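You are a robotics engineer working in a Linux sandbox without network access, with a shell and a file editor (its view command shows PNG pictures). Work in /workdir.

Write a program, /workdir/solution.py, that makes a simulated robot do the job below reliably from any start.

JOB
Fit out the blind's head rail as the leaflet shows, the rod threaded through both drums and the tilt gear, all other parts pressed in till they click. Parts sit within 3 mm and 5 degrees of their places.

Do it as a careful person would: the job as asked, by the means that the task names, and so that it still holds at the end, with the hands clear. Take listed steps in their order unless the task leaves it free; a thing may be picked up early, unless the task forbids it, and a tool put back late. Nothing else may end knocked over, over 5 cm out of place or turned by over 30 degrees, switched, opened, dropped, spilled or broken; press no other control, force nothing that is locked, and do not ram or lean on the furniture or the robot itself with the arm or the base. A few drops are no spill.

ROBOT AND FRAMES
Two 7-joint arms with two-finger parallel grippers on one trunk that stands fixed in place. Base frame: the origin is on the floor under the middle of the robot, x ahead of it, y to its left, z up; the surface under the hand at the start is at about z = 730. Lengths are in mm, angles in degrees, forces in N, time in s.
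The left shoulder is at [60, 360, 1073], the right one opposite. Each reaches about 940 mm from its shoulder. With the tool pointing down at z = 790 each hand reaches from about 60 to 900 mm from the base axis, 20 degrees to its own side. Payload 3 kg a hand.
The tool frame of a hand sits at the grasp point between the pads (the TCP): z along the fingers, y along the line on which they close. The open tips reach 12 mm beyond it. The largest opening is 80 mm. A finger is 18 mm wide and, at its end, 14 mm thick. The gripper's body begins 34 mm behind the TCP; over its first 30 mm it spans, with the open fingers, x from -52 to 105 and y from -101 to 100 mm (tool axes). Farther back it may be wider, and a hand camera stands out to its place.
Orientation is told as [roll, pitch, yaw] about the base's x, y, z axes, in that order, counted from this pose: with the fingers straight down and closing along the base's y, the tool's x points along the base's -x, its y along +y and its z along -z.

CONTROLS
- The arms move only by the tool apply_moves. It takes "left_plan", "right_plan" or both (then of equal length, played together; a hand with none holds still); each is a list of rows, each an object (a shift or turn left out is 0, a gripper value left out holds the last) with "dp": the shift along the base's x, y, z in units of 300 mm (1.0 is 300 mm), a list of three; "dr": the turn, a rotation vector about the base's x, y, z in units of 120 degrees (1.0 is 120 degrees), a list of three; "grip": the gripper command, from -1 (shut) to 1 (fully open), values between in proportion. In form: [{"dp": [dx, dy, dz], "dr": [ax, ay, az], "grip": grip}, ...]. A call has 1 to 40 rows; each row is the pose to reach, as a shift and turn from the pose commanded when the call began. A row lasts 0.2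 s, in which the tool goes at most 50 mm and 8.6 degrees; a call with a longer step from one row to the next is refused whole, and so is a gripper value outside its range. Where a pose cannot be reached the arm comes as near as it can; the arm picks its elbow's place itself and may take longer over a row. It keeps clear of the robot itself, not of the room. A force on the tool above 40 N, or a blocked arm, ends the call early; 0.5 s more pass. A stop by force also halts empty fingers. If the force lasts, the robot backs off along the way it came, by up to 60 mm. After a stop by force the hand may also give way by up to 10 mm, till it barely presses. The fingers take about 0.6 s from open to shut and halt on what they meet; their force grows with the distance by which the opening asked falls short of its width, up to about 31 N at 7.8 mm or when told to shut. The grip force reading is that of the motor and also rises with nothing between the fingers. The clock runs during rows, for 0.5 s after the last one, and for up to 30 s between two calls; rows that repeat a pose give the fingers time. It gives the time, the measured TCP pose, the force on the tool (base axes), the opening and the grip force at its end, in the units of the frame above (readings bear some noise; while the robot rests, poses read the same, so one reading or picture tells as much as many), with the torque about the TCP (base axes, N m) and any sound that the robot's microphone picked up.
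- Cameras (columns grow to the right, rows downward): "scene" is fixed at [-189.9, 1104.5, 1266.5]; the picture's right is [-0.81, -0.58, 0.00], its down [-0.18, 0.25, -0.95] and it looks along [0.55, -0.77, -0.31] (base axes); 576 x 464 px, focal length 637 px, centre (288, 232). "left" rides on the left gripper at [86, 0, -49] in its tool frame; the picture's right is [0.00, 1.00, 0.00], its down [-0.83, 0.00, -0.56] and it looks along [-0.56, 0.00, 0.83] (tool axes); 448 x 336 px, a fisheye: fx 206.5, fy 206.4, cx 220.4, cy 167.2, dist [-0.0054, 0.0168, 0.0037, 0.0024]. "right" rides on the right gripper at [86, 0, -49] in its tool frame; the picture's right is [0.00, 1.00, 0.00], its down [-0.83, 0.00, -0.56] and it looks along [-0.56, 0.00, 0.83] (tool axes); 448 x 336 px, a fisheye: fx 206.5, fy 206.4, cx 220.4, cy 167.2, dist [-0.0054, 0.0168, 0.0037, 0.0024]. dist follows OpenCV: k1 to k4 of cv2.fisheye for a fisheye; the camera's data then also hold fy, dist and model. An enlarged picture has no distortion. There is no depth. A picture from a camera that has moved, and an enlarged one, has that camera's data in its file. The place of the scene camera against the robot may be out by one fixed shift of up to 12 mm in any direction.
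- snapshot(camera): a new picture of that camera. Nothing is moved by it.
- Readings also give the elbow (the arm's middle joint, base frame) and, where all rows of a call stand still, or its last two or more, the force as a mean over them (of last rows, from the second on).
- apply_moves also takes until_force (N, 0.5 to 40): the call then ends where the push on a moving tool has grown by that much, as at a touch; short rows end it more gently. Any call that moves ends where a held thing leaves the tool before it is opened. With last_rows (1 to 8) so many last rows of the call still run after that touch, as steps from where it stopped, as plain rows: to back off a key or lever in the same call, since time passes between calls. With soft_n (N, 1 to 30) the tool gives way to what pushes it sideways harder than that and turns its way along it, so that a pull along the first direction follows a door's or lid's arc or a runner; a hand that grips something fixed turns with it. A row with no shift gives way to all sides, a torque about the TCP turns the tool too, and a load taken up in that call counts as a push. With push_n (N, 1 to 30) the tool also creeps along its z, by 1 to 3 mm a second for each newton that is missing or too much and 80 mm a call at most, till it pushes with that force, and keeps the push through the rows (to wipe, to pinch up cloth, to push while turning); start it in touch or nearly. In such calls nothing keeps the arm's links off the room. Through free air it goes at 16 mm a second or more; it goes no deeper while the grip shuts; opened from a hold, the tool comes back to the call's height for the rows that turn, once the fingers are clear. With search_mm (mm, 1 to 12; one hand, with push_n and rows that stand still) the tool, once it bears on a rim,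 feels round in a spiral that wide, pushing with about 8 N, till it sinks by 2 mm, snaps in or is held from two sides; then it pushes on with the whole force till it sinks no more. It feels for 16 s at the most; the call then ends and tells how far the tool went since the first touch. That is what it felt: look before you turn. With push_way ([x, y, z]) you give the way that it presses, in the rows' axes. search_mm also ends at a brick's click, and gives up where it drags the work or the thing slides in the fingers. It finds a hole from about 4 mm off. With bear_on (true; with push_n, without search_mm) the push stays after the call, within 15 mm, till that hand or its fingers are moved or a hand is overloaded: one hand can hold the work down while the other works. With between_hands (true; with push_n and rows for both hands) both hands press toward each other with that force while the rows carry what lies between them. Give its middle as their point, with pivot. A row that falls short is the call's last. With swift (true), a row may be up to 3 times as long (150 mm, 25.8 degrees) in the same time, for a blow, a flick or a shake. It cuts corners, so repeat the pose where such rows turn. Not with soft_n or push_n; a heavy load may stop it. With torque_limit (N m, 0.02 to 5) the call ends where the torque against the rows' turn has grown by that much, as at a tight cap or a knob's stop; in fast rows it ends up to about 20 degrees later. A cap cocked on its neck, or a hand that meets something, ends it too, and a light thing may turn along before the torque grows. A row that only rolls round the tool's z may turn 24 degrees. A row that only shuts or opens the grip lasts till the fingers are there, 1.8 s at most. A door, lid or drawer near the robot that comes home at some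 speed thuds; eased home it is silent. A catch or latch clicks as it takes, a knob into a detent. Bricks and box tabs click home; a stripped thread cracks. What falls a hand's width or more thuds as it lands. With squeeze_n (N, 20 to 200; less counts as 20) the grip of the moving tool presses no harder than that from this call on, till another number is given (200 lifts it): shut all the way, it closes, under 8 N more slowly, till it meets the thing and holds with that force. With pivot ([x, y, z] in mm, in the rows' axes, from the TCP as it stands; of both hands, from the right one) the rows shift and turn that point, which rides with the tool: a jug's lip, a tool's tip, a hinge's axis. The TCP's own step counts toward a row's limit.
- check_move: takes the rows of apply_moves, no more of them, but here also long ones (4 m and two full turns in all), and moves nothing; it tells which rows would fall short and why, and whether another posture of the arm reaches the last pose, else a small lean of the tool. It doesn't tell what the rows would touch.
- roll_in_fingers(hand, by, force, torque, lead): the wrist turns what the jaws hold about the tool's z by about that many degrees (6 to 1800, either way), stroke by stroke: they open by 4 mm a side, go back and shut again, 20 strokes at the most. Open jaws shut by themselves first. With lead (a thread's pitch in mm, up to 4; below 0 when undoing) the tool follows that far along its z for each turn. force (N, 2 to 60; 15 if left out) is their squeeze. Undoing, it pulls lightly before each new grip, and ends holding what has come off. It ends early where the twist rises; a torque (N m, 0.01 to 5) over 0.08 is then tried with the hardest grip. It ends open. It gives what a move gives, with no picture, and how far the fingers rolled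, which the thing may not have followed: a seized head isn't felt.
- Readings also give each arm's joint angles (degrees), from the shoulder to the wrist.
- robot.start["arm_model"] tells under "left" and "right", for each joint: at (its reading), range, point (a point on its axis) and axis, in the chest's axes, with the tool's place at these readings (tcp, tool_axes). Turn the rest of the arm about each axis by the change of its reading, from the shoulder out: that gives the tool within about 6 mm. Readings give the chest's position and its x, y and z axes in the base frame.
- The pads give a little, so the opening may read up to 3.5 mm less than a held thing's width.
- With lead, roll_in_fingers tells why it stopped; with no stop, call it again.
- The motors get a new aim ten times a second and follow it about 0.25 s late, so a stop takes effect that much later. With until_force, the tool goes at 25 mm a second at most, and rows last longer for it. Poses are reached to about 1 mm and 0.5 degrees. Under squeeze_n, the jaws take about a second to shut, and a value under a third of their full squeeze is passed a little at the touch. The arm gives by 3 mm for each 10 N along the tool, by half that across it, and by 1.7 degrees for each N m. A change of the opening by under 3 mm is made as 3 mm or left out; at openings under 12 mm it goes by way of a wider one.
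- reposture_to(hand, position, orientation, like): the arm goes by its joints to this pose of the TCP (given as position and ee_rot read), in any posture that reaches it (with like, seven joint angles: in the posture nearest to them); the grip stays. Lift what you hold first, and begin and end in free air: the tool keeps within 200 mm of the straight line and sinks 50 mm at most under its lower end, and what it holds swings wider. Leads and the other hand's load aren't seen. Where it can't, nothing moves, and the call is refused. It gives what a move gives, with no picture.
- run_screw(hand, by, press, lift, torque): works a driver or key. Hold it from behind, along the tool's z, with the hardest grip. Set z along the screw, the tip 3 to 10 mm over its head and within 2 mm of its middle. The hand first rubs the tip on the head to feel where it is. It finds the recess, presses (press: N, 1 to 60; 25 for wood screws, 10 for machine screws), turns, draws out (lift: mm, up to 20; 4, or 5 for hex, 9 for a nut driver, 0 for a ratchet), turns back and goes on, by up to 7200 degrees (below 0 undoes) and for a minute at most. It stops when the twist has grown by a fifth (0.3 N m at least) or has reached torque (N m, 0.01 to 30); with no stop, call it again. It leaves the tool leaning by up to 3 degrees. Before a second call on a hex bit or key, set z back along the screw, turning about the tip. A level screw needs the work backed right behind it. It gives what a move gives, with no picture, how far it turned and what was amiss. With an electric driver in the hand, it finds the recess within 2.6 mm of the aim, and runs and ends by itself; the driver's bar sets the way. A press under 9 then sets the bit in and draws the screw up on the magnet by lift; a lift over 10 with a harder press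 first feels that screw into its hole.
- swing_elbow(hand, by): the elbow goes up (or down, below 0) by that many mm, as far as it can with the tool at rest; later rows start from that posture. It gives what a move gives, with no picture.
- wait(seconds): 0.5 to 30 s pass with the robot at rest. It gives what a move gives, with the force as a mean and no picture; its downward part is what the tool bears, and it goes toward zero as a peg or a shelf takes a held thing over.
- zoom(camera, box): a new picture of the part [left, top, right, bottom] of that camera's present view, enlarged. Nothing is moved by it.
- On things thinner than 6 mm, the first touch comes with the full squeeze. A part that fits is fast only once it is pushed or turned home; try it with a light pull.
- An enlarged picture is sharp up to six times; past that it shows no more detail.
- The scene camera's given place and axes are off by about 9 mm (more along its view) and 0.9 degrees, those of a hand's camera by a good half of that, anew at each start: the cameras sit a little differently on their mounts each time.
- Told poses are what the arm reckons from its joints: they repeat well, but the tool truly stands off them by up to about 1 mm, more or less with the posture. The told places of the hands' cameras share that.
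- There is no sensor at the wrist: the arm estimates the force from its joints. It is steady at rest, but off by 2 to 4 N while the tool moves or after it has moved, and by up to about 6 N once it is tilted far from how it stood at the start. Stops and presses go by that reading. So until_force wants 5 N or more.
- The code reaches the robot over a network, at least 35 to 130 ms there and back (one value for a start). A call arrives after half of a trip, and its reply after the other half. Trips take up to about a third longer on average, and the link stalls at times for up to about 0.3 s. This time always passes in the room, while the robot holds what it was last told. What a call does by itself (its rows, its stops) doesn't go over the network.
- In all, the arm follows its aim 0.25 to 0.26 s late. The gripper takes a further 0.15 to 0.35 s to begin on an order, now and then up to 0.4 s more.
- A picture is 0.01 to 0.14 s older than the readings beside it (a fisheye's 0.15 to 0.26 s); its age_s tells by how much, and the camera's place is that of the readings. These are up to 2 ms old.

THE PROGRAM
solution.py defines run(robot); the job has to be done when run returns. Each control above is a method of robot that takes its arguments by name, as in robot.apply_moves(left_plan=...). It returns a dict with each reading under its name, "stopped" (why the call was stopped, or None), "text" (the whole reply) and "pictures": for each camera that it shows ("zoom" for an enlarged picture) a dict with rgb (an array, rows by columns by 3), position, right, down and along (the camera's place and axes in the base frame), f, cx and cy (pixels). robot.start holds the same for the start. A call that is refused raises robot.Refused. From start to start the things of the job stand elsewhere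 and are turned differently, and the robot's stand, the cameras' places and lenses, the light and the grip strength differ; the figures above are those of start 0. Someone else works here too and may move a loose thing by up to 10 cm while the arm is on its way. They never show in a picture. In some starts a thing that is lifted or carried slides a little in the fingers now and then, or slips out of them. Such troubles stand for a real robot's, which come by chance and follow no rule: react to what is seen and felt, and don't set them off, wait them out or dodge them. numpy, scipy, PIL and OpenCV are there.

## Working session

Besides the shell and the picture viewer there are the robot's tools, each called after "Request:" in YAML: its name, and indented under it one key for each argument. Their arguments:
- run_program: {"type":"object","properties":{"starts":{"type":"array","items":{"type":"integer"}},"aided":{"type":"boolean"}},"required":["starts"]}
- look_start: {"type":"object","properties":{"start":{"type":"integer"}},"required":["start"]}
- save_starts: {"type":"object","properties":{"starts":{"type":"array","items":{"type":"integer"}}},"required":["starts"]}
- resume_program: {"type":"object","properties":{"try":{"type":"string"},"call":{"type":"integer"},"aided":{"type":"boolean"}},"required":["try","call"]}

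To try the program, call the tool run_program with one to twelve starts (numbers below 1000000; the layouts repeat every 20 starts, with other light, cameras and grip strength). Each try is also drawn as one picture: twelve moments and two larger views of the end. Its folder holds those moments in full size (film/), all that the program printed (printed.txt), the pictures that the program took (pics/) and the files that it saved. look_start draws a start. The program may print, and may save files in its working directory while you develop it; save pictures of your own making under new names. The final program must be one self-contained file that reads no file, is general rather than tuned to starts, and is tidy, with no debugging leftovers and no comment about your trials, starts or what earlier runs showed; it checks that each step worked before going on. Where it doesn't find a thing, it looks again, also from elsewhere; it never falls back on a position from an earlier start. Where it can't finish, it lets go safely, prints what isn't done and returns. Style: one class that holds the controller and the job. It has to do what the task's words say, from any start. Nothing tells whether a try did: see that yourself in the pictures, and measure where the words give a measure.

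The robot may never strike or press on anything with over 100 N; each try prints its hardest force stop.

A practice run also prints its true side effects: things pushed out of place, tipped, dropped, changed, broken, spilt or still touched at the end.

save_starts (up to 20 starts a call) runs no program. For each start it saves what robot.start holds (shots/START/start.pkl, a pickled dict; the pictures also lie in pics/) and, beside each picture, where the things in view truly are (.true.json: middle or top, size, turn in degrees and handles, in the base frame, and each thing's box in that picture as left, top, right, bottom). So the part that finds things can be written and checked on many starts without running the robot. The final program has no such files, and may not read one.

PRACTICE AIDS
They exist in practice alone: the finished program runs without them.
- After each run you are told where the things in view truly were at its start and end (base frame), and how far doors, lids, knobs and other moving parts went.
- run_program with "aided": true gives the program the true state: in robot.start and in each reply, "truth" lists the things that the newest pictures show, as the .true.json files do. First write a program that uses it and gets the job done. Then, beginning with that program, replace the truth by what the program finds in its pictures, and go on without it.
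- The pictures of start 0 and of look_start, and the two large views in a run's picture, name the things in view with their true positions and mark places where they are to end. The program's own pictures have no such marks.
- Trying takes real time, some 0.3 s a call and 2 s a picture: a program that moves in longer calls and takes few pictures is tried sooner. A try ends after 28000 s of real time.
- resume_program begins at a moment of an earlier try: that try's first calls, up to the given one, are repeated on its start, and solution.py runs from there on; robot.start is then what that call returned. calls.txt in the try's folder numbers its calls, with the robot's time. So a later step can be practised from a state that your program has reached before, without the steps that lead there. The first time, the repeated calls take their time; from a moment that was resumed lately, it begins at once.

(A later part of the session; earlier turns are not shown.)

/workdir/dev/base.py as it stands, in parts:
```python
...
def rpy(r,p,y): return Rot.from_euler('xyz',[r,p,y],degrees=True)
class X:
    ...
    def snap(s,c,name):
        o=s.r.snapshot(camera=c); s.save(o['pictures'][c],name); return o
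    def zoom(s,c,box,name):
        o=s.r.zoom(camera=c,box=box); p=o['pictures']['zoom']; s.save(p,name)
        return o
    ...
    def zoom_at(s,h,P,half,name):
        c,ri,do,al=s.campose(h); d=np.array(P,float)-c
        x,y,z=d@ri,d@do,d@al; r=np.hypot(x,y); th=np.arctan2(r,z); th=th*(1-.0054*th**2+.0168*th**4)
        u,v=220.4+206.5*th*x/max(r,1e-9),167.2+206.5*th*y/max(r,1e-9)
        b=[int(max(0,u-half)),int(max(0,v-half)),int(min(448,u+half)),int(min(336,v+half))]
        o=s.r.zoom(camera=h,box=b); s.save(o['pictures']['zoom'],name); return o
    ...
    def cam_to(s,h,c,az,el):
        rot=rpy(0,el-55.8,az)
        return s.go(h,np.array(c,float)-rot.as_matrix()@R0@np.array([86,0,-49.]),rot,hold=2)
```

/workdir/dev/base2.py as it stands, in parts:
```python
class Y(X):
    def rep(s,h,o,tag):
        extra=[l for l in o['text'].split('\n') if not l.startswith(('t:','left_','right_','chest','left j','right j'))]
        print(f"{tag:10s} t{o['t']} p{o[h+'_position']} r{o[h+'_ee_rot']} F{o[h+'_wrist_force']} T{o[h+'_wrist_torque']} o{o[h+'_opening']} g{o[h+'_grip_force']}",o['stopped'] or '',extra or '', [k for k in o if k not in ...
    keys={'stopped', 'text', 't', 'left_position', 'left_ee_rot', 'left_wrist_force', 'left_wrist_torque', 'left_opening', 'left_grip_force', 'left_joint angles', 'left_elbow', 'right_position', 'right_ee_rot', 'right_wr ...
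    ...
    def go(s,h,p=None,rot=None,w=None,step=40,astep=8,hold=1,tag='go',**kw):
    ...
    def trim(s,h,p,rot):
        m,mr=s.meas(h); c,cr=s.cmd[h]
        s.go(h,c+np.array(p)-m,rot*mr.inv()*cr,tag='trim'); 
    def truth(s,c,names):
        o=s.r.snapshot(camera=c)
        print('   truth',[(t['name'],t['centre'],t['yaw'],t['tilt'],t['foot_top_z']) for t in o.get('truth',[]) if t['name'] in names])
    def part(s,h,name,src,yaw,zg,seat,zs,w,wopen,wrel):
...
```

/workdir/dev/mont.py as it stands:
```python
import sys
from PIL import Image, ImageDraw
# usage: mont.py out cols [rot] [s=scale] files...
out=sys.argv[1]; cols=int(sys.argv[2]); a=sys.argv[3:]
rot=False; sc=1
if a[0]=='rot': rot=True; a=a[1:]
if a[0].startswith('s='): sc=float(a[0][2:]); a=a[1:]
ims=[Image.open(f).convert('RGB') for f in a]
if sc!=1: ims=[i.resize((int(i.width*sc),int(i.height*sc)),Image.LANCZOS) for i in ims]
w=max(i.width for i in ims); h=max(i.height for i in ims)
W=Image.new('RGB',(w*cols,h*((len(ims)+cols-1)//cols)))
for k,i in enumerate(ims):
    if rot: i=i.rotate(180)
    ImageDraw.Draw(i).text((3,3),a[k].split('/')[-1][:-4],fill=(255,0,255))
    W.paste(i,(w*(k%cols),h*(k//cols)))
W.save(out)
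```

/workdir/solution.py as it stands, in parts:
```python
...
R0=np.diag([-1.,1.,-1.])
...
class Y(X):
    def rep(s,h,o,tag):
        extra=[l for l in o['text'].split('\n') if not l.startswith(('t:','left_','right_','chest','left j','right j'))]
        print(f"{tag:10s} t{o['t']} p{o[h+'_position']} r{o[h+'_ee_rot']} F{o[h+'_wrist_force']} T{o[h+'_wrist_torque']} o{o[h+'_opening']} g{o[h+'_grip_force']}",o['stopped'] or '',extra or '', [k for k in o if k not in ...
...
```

View /tmp/a.png

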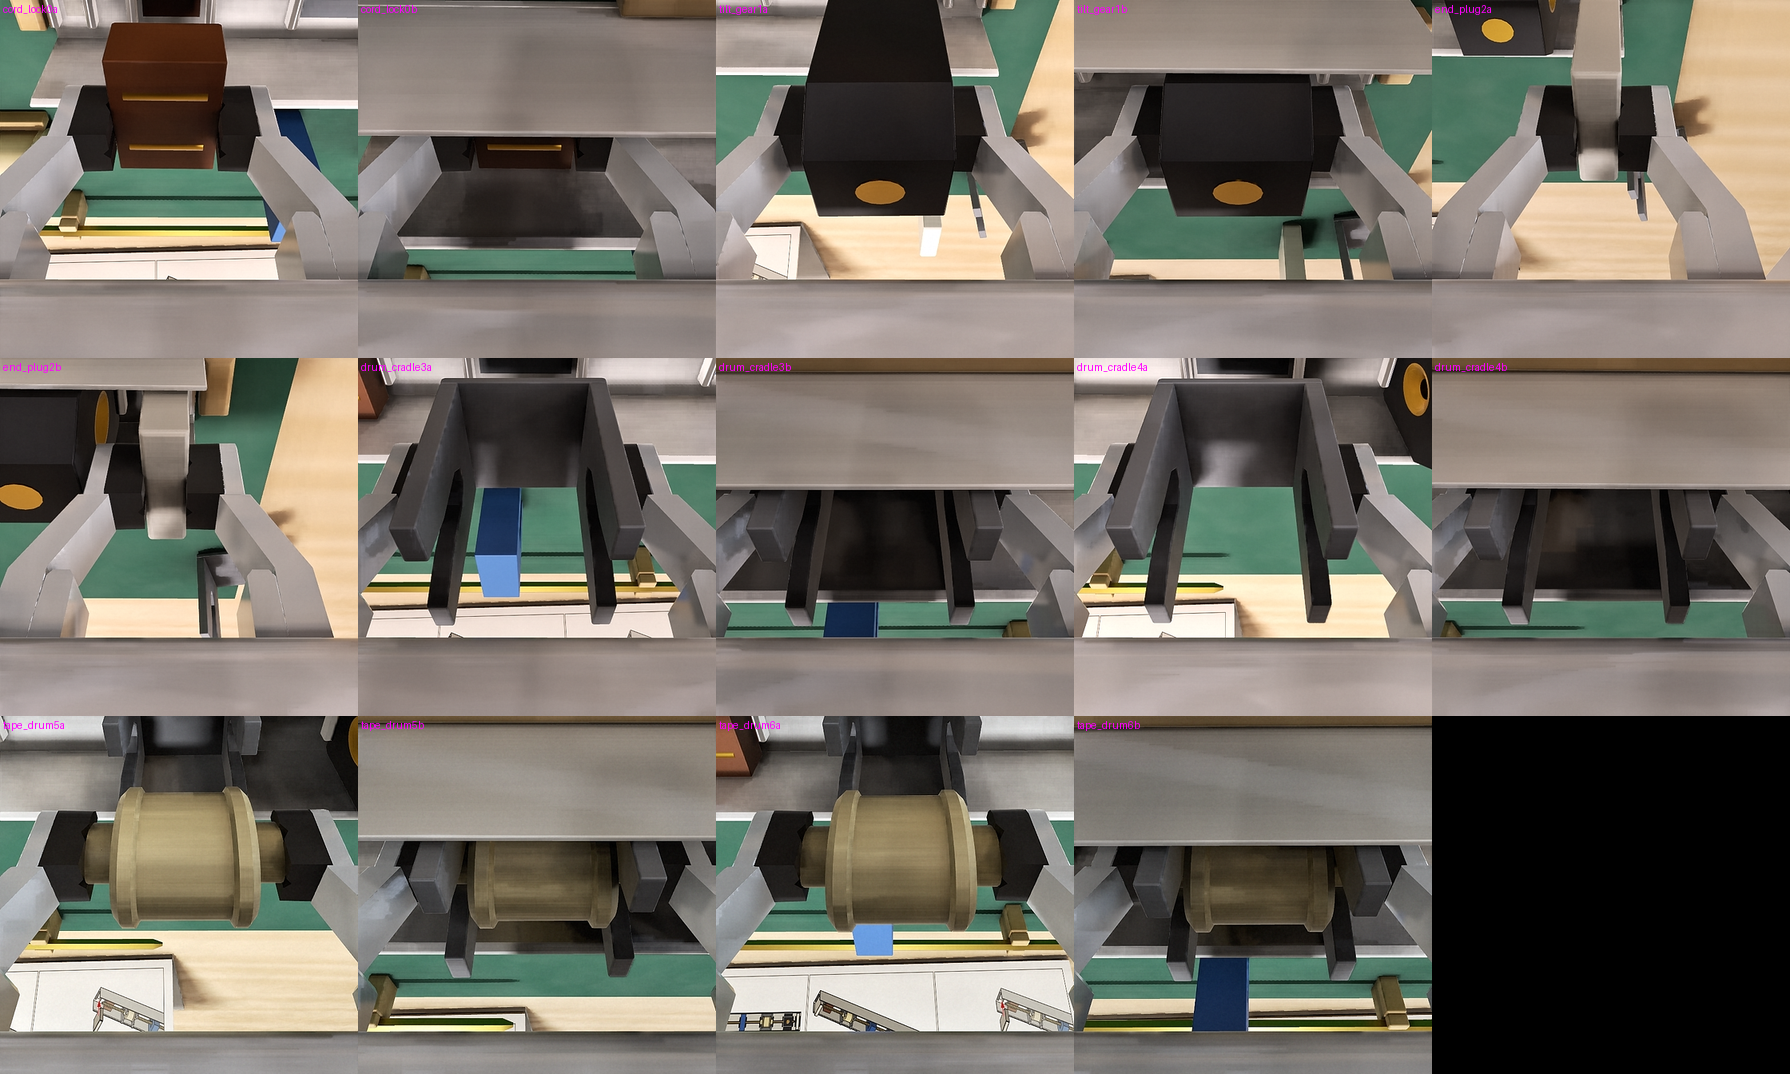

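```bash
cd /workdir; cat dev/base.py dev/base2.py | sed "s/o\['stopped'\] or '',extra or '', \[k for k in o if k not in s.keys\] or ''/(o['stopped'] or '')[:70],[e for e in extra if not e.startswith('stop')] or ''/" > dev/b.py; cat dev/b.py > solution.py; cat >> solution.py <<'EOF'
def run(robot):
    x=Y(robot); h='right'; t0=time.time()
    x.go(h,[340,22,860],rpy(0,0,0),w=0)
    x.go(h,[340,22,785],step=20)
    x.go(h,hold=9,push_n=12,tag='push')
    x.go(h,hold=9,push_n=25,tag='push')
    print(x.last)
    x.go(h,[340,22,860],step=20)
    x.truth(h,['cord lock'])
    x.go(h,[340,102,860]); x.go(h,[340,102,808],step=20)
    x.go(h,hold=9,push_n=30,tag='push drum')
    x.go(h,[340,102,860],step=20,w=62)
    x.truth(h,['tape drum'])
    x.go(h,[340,102,777.5],step=20); x.go(h,w=0,hold=2)
    x.go(h,[340,102,783],step=1,until_force=10,tag='pull')
    x.truth(h,['tape drum','head rail'])
    x.go(h,[340,102,777.5],step=1,until_force=10,tag='back')
    x.go(h,w=60,hold=2); x.go(h,[340,102,900],step=20)
    # leaflet
    x.cam_to(h,[600,-70,860],0,30)
    x.snap(h,'lf')
    x.zoom_at(h,[735,-62,780],80,'lf_above')
    x.zoom_at(h,[735,-15,780],38,'lf_aboveL')
    x.zoom_at(h,[735,-105,780],38,'lf_aboveR')
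    # rod
    x.go(h,[541,40,900],rpy(0,0,0))
    x.go(h,[541,40,860],rpy(0,0,90),w=30)
    x.go(h,[541,40,773],step=20); x.trim(h,[541,40,773],rpy(0,0,90))
    x.go(h,w=0,hold=2,tag='shut')
    x.go(h,[541,40,850],step=10)
    x.truth(h,['tilt rod'])
    x.zoom(h,[140,176,300,336],'rod_held')
    x.go(h,[340,-175,850])
    x.go(h,[340,-175,777.5],step=10); x.trim(h,[340,-175,777.5],rpy(0,0,90))
    x.truth(h,['tilt rod'])
    x.cam_to('left',[300,90,930],0,70)
    x.zoom_at('left',[340,70,774],38,'tip0')
    c=x.cmd[h][0]
    x.go(h,c+[0,70,0],step=5,until_force=10,tag='thread')
    x.truth(h,['tilt rod','tape drum'])
    x.go('left',[450,400,950],rpy(0,0,0))
    x.go(h,c+[0,236,0],step=8,until_force=10,tag='thread')
    x.truth(h,['tilt rod','tape drum'])
    x.go(h,w=14,hold=2)
    x.truth(h,['tilt rod','tape drum'])
    x.go(h,c+[0,236,60],step=20)
    x.go(h,c+[0,110,60],step=20)
    x.go(h,c+[0,110,0],step=20)
    x.go(h,w=0,hold=2,tag='shut')
    x.go(h,c+[0,236,0],step=5,until_force=10,tag='thread')
    x.truth(h,['tilt rod','tape drum'])
    x.go(h,w=14,hold=2)
    x.go(h,x.cmd[h][0]+[0,0,80],step=20)
    x.truth(h,['tilt rod','tape drum'])
    x.part('right','centre brace',[448,87],0,790,[340,197],793,20,40,28)
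    x.part('right','end plug',[530,-273],0,793,[340,-22],796,12,30,19)
    x.cam_to('right',[300,100,930],0,75)
    x.zoom_at('right',[340,20,774],60,'endR')
    x.go(h,[450,-200,950],rpy(0,0,0))
    x.cam_to('left',[300,380,930],0,75)
    x.zoom_at('left',[340,380,774],60,'endL')
    print('real',time.time()-t0)
EOF
```

```text
(no output)
```

Request:
resume_program:
  try: "runs/006_start0"
  call: 114
  aided: true

```text
start 0: the program ran to its end; ended at 304 s after 90 calls; force stops 3, the hardest at 40 N; side effects: none; picture: runs/007_start0/film.png
truly, at the start (base frame, mm): tape drum middle [448.0, -68.0, 766.0], turned -90.0 degrees; tape drum middle [448.0, -153.0, 766.0], turned -90.0 degrees; tilt rod middle [541.0, 67.0, 769.0], turned -90.0 degrees; cord lock middle [409.0, -4.0, 756.0], turned -178.0 degrees; end plug middle [530.0, 407.0, 773.0], turned -90.0 degrees; drum cradle middle [512.0, 461.0, 769.0], turned 104.0 degrees; end plug middle [530.0, -273.0, 773.0], turned -90.0 degrees; drum cradle middle [448.0, 172.0, 769.0], turned -90.0 degrees; tilt gear middle [605.0, 361.0, 755.0], turned -136.0 degrees; centre brace middle [448.0, 87.0, 773.0], turned -90.0 degrees; teal work board middle [420.0, 67.0, 751.0], turned -90.0 degrees; head rail middle [340.0, 197.0, 768.0], turned -90.0 degrees; leaflet middle [788.0, 76.0, 863.0], turned -86.0 degrees
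truly, at the end (base frame, mm): tape drum middle [341.0, 294.0, 774.0], turned -89.0 degrees; tape drum middle [341.0, 104.0, 774.0], turned -90.0 degrees; tilt rod middle [342.0, -122.0, 767.0], turned -91.0 degrees; cord lock middle [341.0, 23.0, 759.0], turned 90.0 degrees; end plug middle [341.0, 417.0, 776.0], turned -90.0 degrees; drum cradle middle [341.0, 293.0, 773.0], turned 91.0 degrees; end plug middle [341.0, -21.0, 804.0], turned -90.0 degrees; drum cradle middle [341.0, 103.0, 773.0], turned -90.0 degrees; tilt gear middle [341.0, 378.0, 776.0], turned -89.0 degrees; centre brace middle [341.0, 198.0, 776.0], turned -90.0 degrees; head rail middle [341.0, 198.0, 768.0], turned -90.0 degrees; teal work board middle [420.0, 67.0, 751.0], turned -90.0 degrees; leaflet middle [788.0, 76.0, 863.0], turned -86.0 degrees
en       t272.4 p[340.1, 198.4, 792.5] r[0.2, -0.1, -0.2] F[-0.8, -1.7, -0.4] T[0.1, 0.04, -0.07] o27.8 g0.2  
go         t274.1 p[340.2, 195.8, 848.2] r[0.6, 0.2, -0.2] F[-2.6, -1.1, -2.6] T[0.15, -0.21, -0.22] o27.8 g0.0  
   truth [('centre brace', [340.0, 198.0, 776.0], -90.0, 0, [751.0, 801.0]), ('head rail', [340.0, 198.0, 768.0], -90.0, 0, [748.0, 788.0])]
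===== end plug
go         t277.6 p[529.5, -274.5, 848.2] r[0.7, 0.2, -0.1] F[-1.7, -0.5, -1.4] T[-0.07, -0.06, -0.1] o30.8 g0.1  
go         t279.1 p[529.6, -274.3, 781.4] r[0.6, 0.2, -0.1] F[-2.4, -0.9, -1.5] T[-0.01, -0.26, -0.18] o30.8 g0.0  
trim       t280.1 p[529.4, -272.7, 793.1] r[-0.3, 0.0, -0.2] F[0.4, -0.3, -3.3] T[0.04, -0.04, -0.11] o30.8 g0.0  
shut       t281.9 p[529.4, -272.6, 793.1] r[-0.3, 0.0, -0.2] F[0.4, -0.3, -3.3] T[0.06, -0.03, -0.11] o11.5 g31.3  
go         t283.3 p[529.6, -273.7, 849.0] r[0.6, 0.3, -0.1] F[-0.2, 0.7, -2.1] T[0.0, -0.03, -0.28] o11.5 g31.1  
go         t285.7 p[339.5, -23.2, 848.8] r[0.4, 0.2, -0.4] F[0.3, -0.9, -2.3] T[0.08, -0.04, -0.13] o11.5 g31.4  
go         t286.7 p[338.9, -23.0, 829.3] r[0.5, 0.2, -0.3] F[-3.1, 1.1, -0.3] T[0.02, -0.07, -0.15] o11.5 g31.2  
trim       t287.7 p[340.6, -21.6, 841.4] r[0.0, -0.1, 0.1] F[-0.7, -0.5, -3.7] T[0.16, -0.06, -0.12] o11.5 g30.8  
down       t289.7 p[340.4, -22.0, 824.6] r[0.1, -0.1, 0.1] F[-1.7, -0.5, -1.8] T[0.19, -0.16, -0.01] o11.2 g31.3 stopped in row 5 (right hand): the force on the tool changed by as muc 
push       t292.3 p[340.7, -20.7, 823.3] r[0.1, -0.3, 0.2] F[-8.1, -4.7, 24.8] T[0.12, -0.27, 0.07] o11.5 g31.4  
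rest       t293.5 p[340.8, -20.7, 823.3] r[0.1, -0.3, 0.2] F[-7.9, -4.5, 24.6] T[0.12, -0.28, 0.07] o11.5 g31.1  
open       t296.4 p[340.6, -20.9, 823.9] r[0.2, -0.3, 0.2] F[-1.5, -0.6, -3.1] T[0.22, -0.28, 0.07] o19.5 g0.0  
go         t297.6 p[340.1, -23.4, 849.7] r[0.6, 0.0, -0.3] F[-1.0, -0.8, -3.2] T[0.03, -0.12, -0.08] o19.5 g0.1  
   truth [('end plug', [341.0, 417.0, 776.0], -90.0, 1, [751.0, 801.0]), ('end plug', [341.0, -21.0, 804.0], -90.0, 1, [779.0, 829.0]), ('head rail', [341.0, 198.0, 768.0], -90.0, 0, [748.0, 788.0])]
go         t299.4 p[364.7, 98.5, 844.9] r[0.5, 19.3, -0.2] F[0.1, -2.4, -2.7] T[0.2, -0.15, -0.18] o19.5 g0.0  
go         t302.4 p[450.1, -201.5, 940.1] r[0.5, 0.2, -0.3] F[-2.6, 1.4, -3.4] T[-0.05, -0.08, -0.04] o19.5 g0.1  
go         t304.2 p[364.8, 380.1, 855.4] r[-0.1, 19.0, 0.0] F[0.7, 1.2, -1.3] T[-0.12, 0.3, 0.08] o53.8 g0.1  
real 213.413654088974
```

```bash
cd /workdir/runs/007_start0; cut -c1-250 printed.txt | head -62; python3 ../../dev/mont.py /tmp/a.png 4 lf.png lf_above.png lf_aboveL.png lf_aboveR.png rod_held.png tip0.png endR.png endL.png
```

```text
go         t176.3 p[339.7, 22.0, 859.4] r[0.1, 0.1, 0.2] F[-2.7, -0.3, -2.1] T[0.05, -0.19, 0.02] o0.0 g22.1  
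go         t177.9 p[339.6, 21.7, 785.2] r[0.1, 0.1, 0.2] F[-3.1, -0.2, -2.3] T[0.09, -0.34, 0.16] o0.0 g22.4  
push       t180.4 p[340.0, 22.0, 779.9] r[0.0, 0.0, 0.2] F[-4.2, -4.3, 13.9] T[0.07, -0.27, 0.11] o0.0 g22.8  ['heard: snap']
push       t183.0 p[340.1, 22.2, 779.8] r[0.1, -0.1, 0.2] F[-4.2, -5.7, 23.5] T[0.03, -0.23, 0.11] o0.0 g22.7  
{'stopped': None, 'text': "t: 183.0\nleft_position: [449.8, 400.9, 944.2]\nleft_ee_rot: [1.3, -0.2, 0.3]\nleft_wrist_force: [2.2, 1.7, -1.0]\nleft_mean force: [2.24, 1.69, -0.89]\nleft_wrist_torque: [-0.04, 0.3, 0.06]\nleft_opening: 53.8\nleft_grip_f
go         t184.8 p[339.0, 21.7, 851.0] r[0.2, 0.0, -0.2] F[-0.4, -1.2, -3.5] T[0.16, 0.06, -0.24] o0.0 g22.4  
   truth [('cord lock', [340.0, 23.0, 759.0], 90.0, 0, [751.0, 767.0])]
go         t186.1 p[339.0, 101.8, 850.7] r[0.1, 0.0, -0.2] F[-2.1, -2.8, -2.0] T[0.31, -0.33, -0.16] o0.0 g22.3  
go         t187.5 p[340.3, 102.4, 803.6] r[0.1, 0.1, -0.3] F[-1.1, 0.7, -2.1] T[-0.06, -0.2, -0.03] o10.0 g0.0 stopped in row 4 (right hand): the force on the tool passed its limit  
push drum  t190.1 p[340.7, 102.6, 803.1] r[0.0, -0.2, -0.3] F[-6.6, -7.8, 28.2] T[-0.27, -0.21, -0.05] o0.2 g1.0  
go         t192.0 p[338.9, 102.0, 846.3] r[0.3, -0.1, -0.2] F[-1.9, -2.0, -2.3] T[0.36, -0.27, -0.22] o62.0 g0.1  
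   truth [('tape drum', [340.0, 293.0, 774.0], -89.0, 0, [757.0, 791.0]), ('tape drum', [340.0, 103.0, 774.0], -90.0, 2, [757.0, 791.0])]
go         t193.9 p[339.0, 101.6, 764.1] r[0.1, 0.0, -0.3] F[-1.2, 0.7, -1.4] T[0.08, -0.05, 0.11] o62.0 g0.1  
go         t195.5 p[338.9, 102.0, 764.3] r[0.2, 0.0, -0.2] F[-0.9, 0.6, -1.2] T[0.17, -0.05, -0.01] o54.5 g30.9  
pull       t197.5 p[338.5, 101.9, 767.7] r[-0.4, 0.0, -0.2] F[-2.1, 0.3, -7.2] T[-0.08, -0.18, -0.11] o54.5 g31.5  
   truth [('tape drum', [340.0, 292.0, 775.0], -89.0, 1, [758.0, 793.0]), ('tape drum', [340.0, 102.0, 777.0], -90.0, 3, [760.0, 795.0]), ('head rail', [340.0, 197.0, 770.0], -90.0, 1, [748.0, 793.0])]
back       t199.6 p[338.6, 101.6, 764.5] r[0.3, 0.0, -0.2] F[-0.1, -0.8, -2.3] T[0.23, -0.01, 0.23] o54.5 g30.7  
go         t201.2 p[338.6, 101.6, 764.5] r[0.3, 0.0, -0.2] F[0.1, -0.4, -1.0] T[0.17, -0.02, 0.23] o60.5 g0.1  
go         t203.3 p[338.6, 101.6, 887.1] r[0.3, 0.0, -0.2] F[-2.4, -1.4, -3.4] T[0.06, -0.19, -0.18] o60.5 g0.1  
go         t206.5 p[697.9, -70.4, 839.8] r[0.0, -25.7, -0.2] F[-3.7, 1.2, -3.2] T[-0.13, -0.51, -0.24] o60.5 g0.0  
go         t209.3 p[539.5, 40.1, 886.9] r[0.1, 0.2, 0.0] F[-1.5, -0.9, -2.2] T[0.14, -0.28, -0.04] o60.5 g0.1  
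go         t212.5 p[540.1, 39.5, 847.2] r[-0.1, 0.2, 89.7] F[-2.2, -1.3, -0.9] T[0.07, -0.3, 0.08] o30.5 g0.0  
go         t214.3 p[539.8, 39.4, 761.0] r[-0.1, 0.2, 89.7] F[-2.3, -2.1, 2.5] T[0.21, -0.15, -0.04] o30.5 g0.0  
trim       t215.3 p[541.2, 39.7, 771.7] r[0.2, -0.3, 90.2] F[-0.7, 0.2, -1.9] T[-0.1, -0.12, -0.17] o30.5 g0.0  
shut       t216.9 p[541.2, 39.7, 771.6] r[0.3, -0.3, 90.1] F[-0.8, 0.1, -2.0] T[-0.1, -0.13, -0.17] o6.0 g30.5  
go         t219.1 p[540.5, 39.4, 837.0] r[0.3, -0.2, 90.1] F[-2.7, -0.6, -4.1] T[-0.04, -0.18, -0.22] o6.0 g31.3  
   truth [('tilt rod', [540.0, 67.0, 834.0], -90.0, 15, [830.0, 839.0])]
go         t221.8 p[339.1, -175.9, 837.3] r[0.2, -0.2, 90.1] F[-0.7, -1.7, -3.4] T[0.06, 0.01, -0.07] o6.0 g30.7  
go         t224.1 p[339.0, -174.8, 765.0] r[0.3, -0.2, 90.2] F[-2.5, -2.2, -1.8] T[0.34, -0.13, 0.04] o6.0 g30.2  
trim       t225.1 p[339.7, -175.9, 776.2] r[0.1, 0.4, 89.7] F[-1.2, 0.1, -2.5] T[-0.01, -0.02, -0.13] o6.0 g31.3  
   truth [('tilt rod', [339.0, -148.0, 775.0], -90.0, 15, [764.0, 786.0])]
go         t228.0 p[371.4, 89.5, 861.0] r[-0.1, 14.2, 0.2] F[0.2, 2.5, -1.1] T[-0.21, 0.18, 0.16] o53.8 g0.2  
thread     t230.3 p[339.8, -148.9, 776.3] r[0.2, 0.3, 89.7] F[-3.3, -1.9, -3.3] T[0.14, -0.26, -0.07] o6.0 g31.2 stopped in row 7 (right hand): the force on the tool changed by as muc 
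   truth [('tape drum', [340.0, 294.0, 774.0], -89.0, 0, [757.0, 791.0]), ('tape drum', [340.0, 104.0, 774.0], -90.0, 1, [757.0, 791.0]), ('tilt rod', [340.0, -121.0, 775.0], -90.0, 16, [760.0, 790.0])]
go         t233.0 p[449.9, 400.2, 950.4] r[-0.1, -0.1, 0.0] F[0.5, 2.5, -1.6] T[-0.2, 0.07, 0.06] o53.8 g0.1  
thread     t234.1 p[339.5, -148.0, 775.8] r[-0.2, 0.0, 89.8] F[-2.2, -2.6, -3.3] T[0.25, -0.29, -0.14] o6.0 g30.9 stopped in row 2 (right hand): the force on the tool changed by as muc 
   truth [('tape drum', [340.0, 294.0, 774.0], -89.0, 0, [757.0, 791.0]), ('tape drum', [340.0, 104.0, 774.0], -90.0, 1, [757.0, 791.0]), ('tilt rod', [339.0, -121.0, 776.0], -90.0, 16, [755.0, 796.0])]
go         t235.8 p[339.9, -148.3, 777.0] r[-0.2, 0.0, 89.7] F[-2.1, -2.4, -2.6] T[0.25, -0.28, -0.16] o14.0 g0.1  
   truth [('tape drum', [340.0, 294.0, 774.0], -89.0, 0, [757.0, 791.0]), ('tape drum', [340.0, 104.0, 774.0], -90.0, 1, [757.0, 791.0]), ('tilt rod', [341.0, -121.0, 767.0], -91.0, 16, [747.0, 788.0])]
go         t239.0 p[340.7, 60.4, 851.2] r[-0.2, 0.0, 89.8] F[-2.5, -3.1, -2.1] T[0.41, -0.32, -0.29] o14.0 g0.0  
go         t241.2 p[341.7, -65.7, 851.2] r[-0.2, -0.1, 89.7] F[0.0, -0.2, -1.3] T[0.11, 0.15, 0.04] o14.0 g0.1  
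go         t242.6 p[341.4, -65.2, 791.3] r[-0.2, 0.0, 89.8] F[-3.9, -1.4, -1.9] T[0.15, -0.37, 0.0] o14.0 g0.1  
shut       t244.2 p[341.5, -65.2, 791.3] r[-0.2, 0.0, 89.7] F[-3.7, -1.5, -1.9] T[0.16, -0.36, 0.01] o0.0 g24.4  
thread     t246.8 p[341.8, -26.0, 791.6] r[-0.2, 0.0, 89.7] F[-1.2, -1.1, -1.7] T[0.19, -0.14, 0.0] o0.0 g24.2 stopped in row 10 (right hand): the force on the tool changed by as mu 
   truth [('tape drum', [340.0, 294.0, 774.0], -89.0, 1, [757.0, 791.0]), ('tape drum', [340.0, 104.0, 774.0], -90.0, 1, [757.0, 791.0]), ('tilt rod', [341.0, -121.0, 767.0], -91.0, 16, [747.0, 788.0])]
go         t248.5 p[341.8, -25.9, 791.6] r[-0.2, 0.0, 89.7] F[-1.1, -1.0, -1.7] T[0.19, -0.13, 0.0] o14.0 g0.1  
go         t250.1 p[341.2, -26.2, 871.1] r[-0.2, -0.1, 89.7] F[-1.1, 1.1, -4.8] T[-0.12, -0.14, 0.02] o14.0 g0.1  
   truth [('tape drum', [340.0, 294.0, 774.0], -89.0, 1, [757.0, 791.0]), ('tape drum', [340.0, 104.0, 774.0], -90.0, 1, [757.0, 791.0]), ('tilt rod', [341.0, -121.0, 767.0], -91.0, 16, [747.0, 788.0])]
===== centre brace
go         t253.3 p[447.2, 86.4, 859.5] r[0.0, 0.2, -0.3] F[-1.6, 0.5, -1.6] T[-0.04, -0.2, -0.2] o40.0 g0.1  
go         t254.9 p[447.7, 87.4, 789.7] r[0.0, 0.2, -0.2] F[-1.6, 0.5, -1.8] T[0.09, -0.16, 0.12] o40.0 g0.0  
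trim       t255.9 p[448.3, 86.5, 789.6] r[0.1, 0.2, -0.2] F[-0.7, 0.7, -2.2] T[0.09, -0.11, 0.08] o40.0 g0.0  
shut       t257.7 p[448.3, 86.6, 789.9] r[0.4, -0.2, -0.2] F[-0.3, 1.0, -2.1] T[0.13, -0.12, 0.05] o19.8 g31.1  
go         t259.1 p[448.0, 86.8, 859.2] r[0.1, 0.1, -0.2] F[-3.0, 0.4, -3.9] T[-0.02, -0.3, -0.04] o19.8 g30.9  
go         t260.7 p[339.4, 196.9, 859.5] r[0.2, 0.1, -0.2] F[0.3, -1.4, -2.0] T[0.16, 0.11, -0.17] o19.8 g31.2  
go         t261.9 p[339.8, 196.8, 837.3] r[0.2, 0.1, -0.2] F[-1.1, -0.9, 1.1] T[-0.03, -0.16, -0.03] o19.8 g30.7  
trim       t262.9 p[339.9, 196.6, 838.6] r[0.2, 0.1, -0.2] F[-1.1, -0.6, -0.1] T[-0.02, -0.14, -0.05] o19.8 g31.1  
down       t265.9 p[340.2, 197.8, 793.7] r[0.1, 0.1, -0.2] F[-1.5, -0.2, 0.6] T[0.06, -0.15, -0.04] o19.8 g31.0 stopped in row 11 (right hand): the force on the tool changed by as mu 
push       t268.5 p[340.1, 198.7, 792.5] r[0.2, -0.1, -0.2] F[-5.0, -7.8, 25.0] T[-0.08, 0.04, -0.03] o19.8 g31.0  ['heard: snap']
rest       t269.7 p[340.2, 198.7, 792.5] r[0.3, -0.1, -0.2] F[-4.8, -7.7, 25.0] T[-0.07, 0.04, -0.03] o19.8 g31.0  
open       t272.4 p[340.1, 198.4, 792.5] r[0.2, -0.1, -0.2] F[-0.8, -1.7, -0.4] T[0.1, 0.04, -0.07] o27.8 g0.2  
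go         t274.1 p[340.2, 195.8, 848.2] r[0.6, 0.2, -0.2] F[-2.6, -1.1, -2.6] T[0.15, -0.21, -0.22] o27.8 g0.0  
```

View /tmp/a.png

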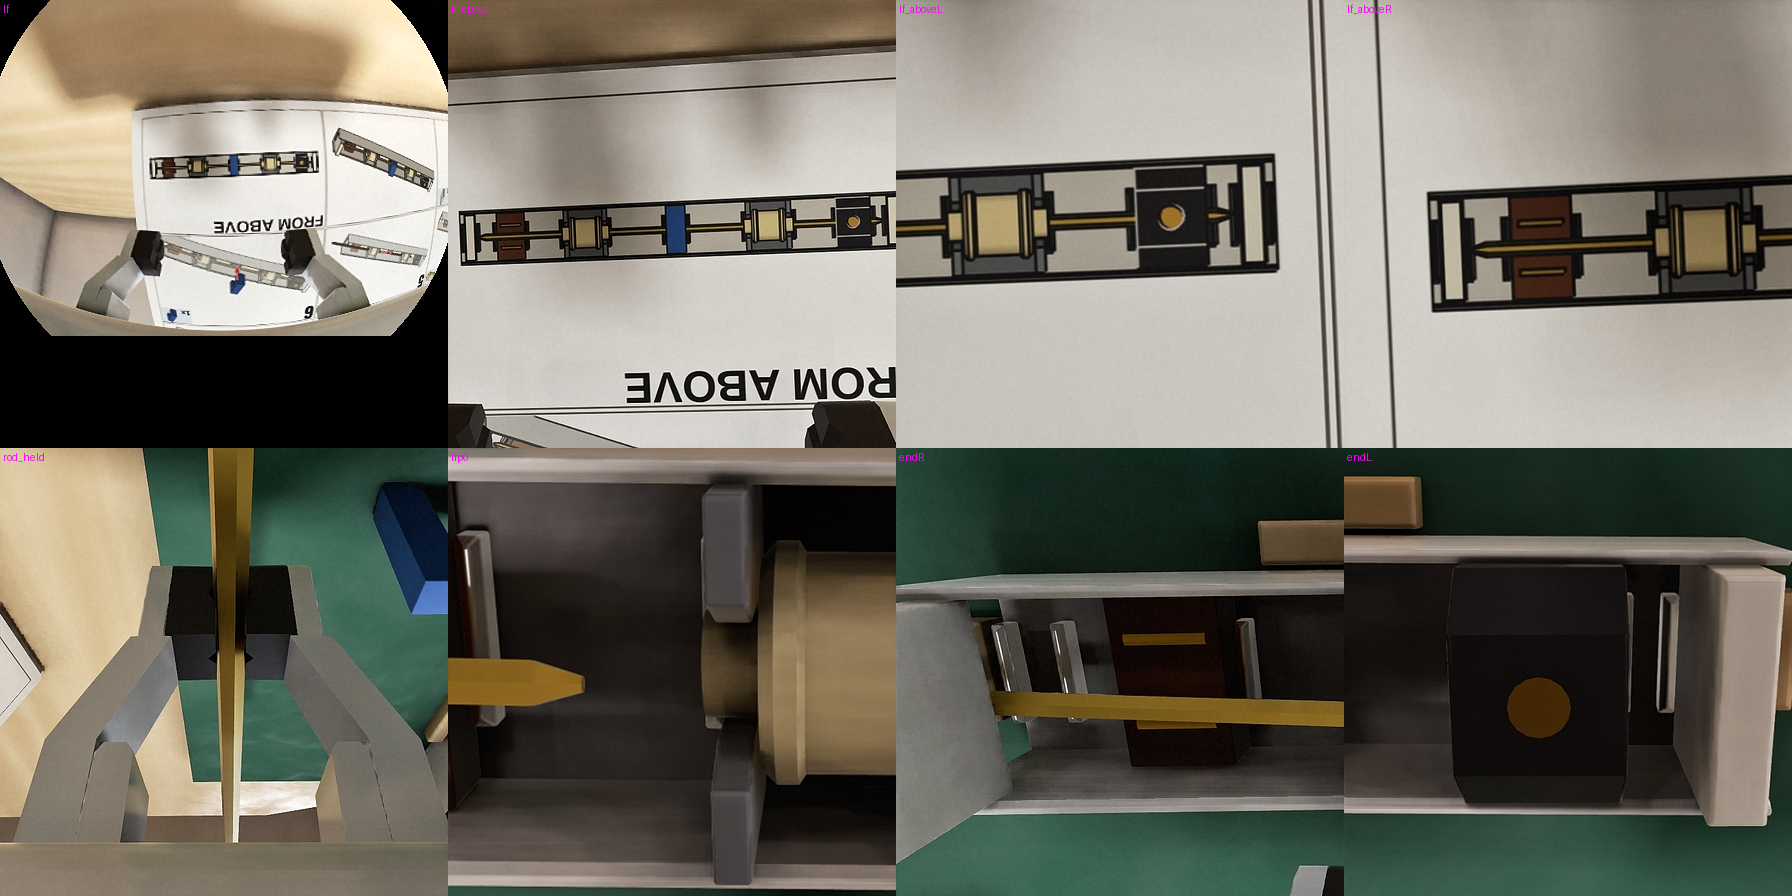

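```bash
cd /workdir; cat dev/b.py > solution.py; cat >> solution.py <<'EOF'
def run(robot):
    x=Y(robot); t0=time.time(); data=[]; T={}
    def keep(o,key,h,tag):
        p=dict(o['pictures'][key]); p.update(hand=h,tag=tag,tcp=o.get(h+'_position'),rot=o.get(h+'_ee_rot'),opening=o.get(h+'_opening'),truth=o.get('truth'))
        p['rgb']=cv2.imencode('.png',np.asarray(p['rgb'],np.uint8))[1]; data.append(p)
        for t in o.get('truth') or []: T[(t['name'],tuple(t['centre']))]=t
    x.save=lambda *a:None
    def both(tg):
        plans={}
        d={h:(np.array(p)-x.cmd[h][0],(r*x.cmd[h][1].inv()).as_rotvec(degrees=True)) for h,(p,r) in tg.items()}
        n=int(max(max(np.linalg.norm(a)/45,np.linalg.norm(b)/8) for a,b in d.values()))+1
        for h,(a,b) in d.items():
            plans[h+'_plan']=[dict(dp=(a*min(k,n)/n/300).tolist(),dr=(b*min(k,n)/n/120).tolist()) for k in range(1,n+3)]
            x.cmd[h]=[np.array(tg[h][0],float),tg[h][1]]
        o=robot.apply_moves(**plans); x.last=o
        for h in tg: x.rep(h,o,'both')
    def campose(c,az,el):
        rot=rpy(0,el-55.8,az); return np.array(c,float)-rot.as_matrix()@R0@np.array([86,0,-49.]),rot
    both(dict(left=campose([420,220,1130],0,80),right=campose([420,-220,1130],0,80)))
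    for h in ('left','right'): keep(robot.snapshot(camera=h),h,h,'first')
    rod=[t for t in T.values() if t['name']=='tilt rod'][0]['centre']; bx,by=rod[0]-121,rod[1]
    both(dict(left=campose([bx+30,by+230,1130],0,70),right=campose([bx+30,by-190,1130],0,70)))
    for h in ('left','right'): keep(robot.snapshot(camera=h),h,h,'over')
    for t in list(T.values()):
        if t['name'] in('teal work board','head rail'): continue
        h='left' if t['centre'][1]>by else 'right'
        half=dict(leaflet=130).get(t['name'],150 if t['name']=='tilt rod' else 38)
        keep(x.zoom_at(h,t['centre'],half,''),'zoom',h,t['name'])
    park=dict(left=([350,520,1050],rpy(0,0,0)),right=([350,-450,1050],rpy(0,0,0)))
    for h,dy in (('left',130),('right',-130)):
        P=np.array([bx-80,by+130+dy,755.]); other='right' if h=='left' else 'left'
        az0=np.degrees(np.arctan2(P[1]-(360 if h=='left' else -360),P[0]-60))
        for k,(az,el) in enumerate([(0,88),(az0-75,62),(az0+10,50),(az0+95,62)]):
            a,e=np.radians(az),np.radians(el)
            tg={h:campose(P-210*np.array([np.cos(a)*np.cos(e),np.sin(a)*np.cos(e),-np.sin(e)]),az,el)}
            if k==0: tg[other]=park[other]
            both(tg)
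            keep(x.zoom_at(h,P,100,''),'zoom',h,'cal')
    pickle.dump(dict(pics=data,truth=list(T.values())),open('data.pkl','wb'))
    print(robot.check_move(left_plan=[dict(dp=[0,0,0]),dict(dp=[1,-2,0])]))
    print(robot.check_move(right_plan=[dict(dp=[0,0,.1]),dict(dp=[0,0,.2],dr=[0,0,-.5])]))
    print('real',time.time()-t0,t0)
EOF
```

```text
(no output)
```

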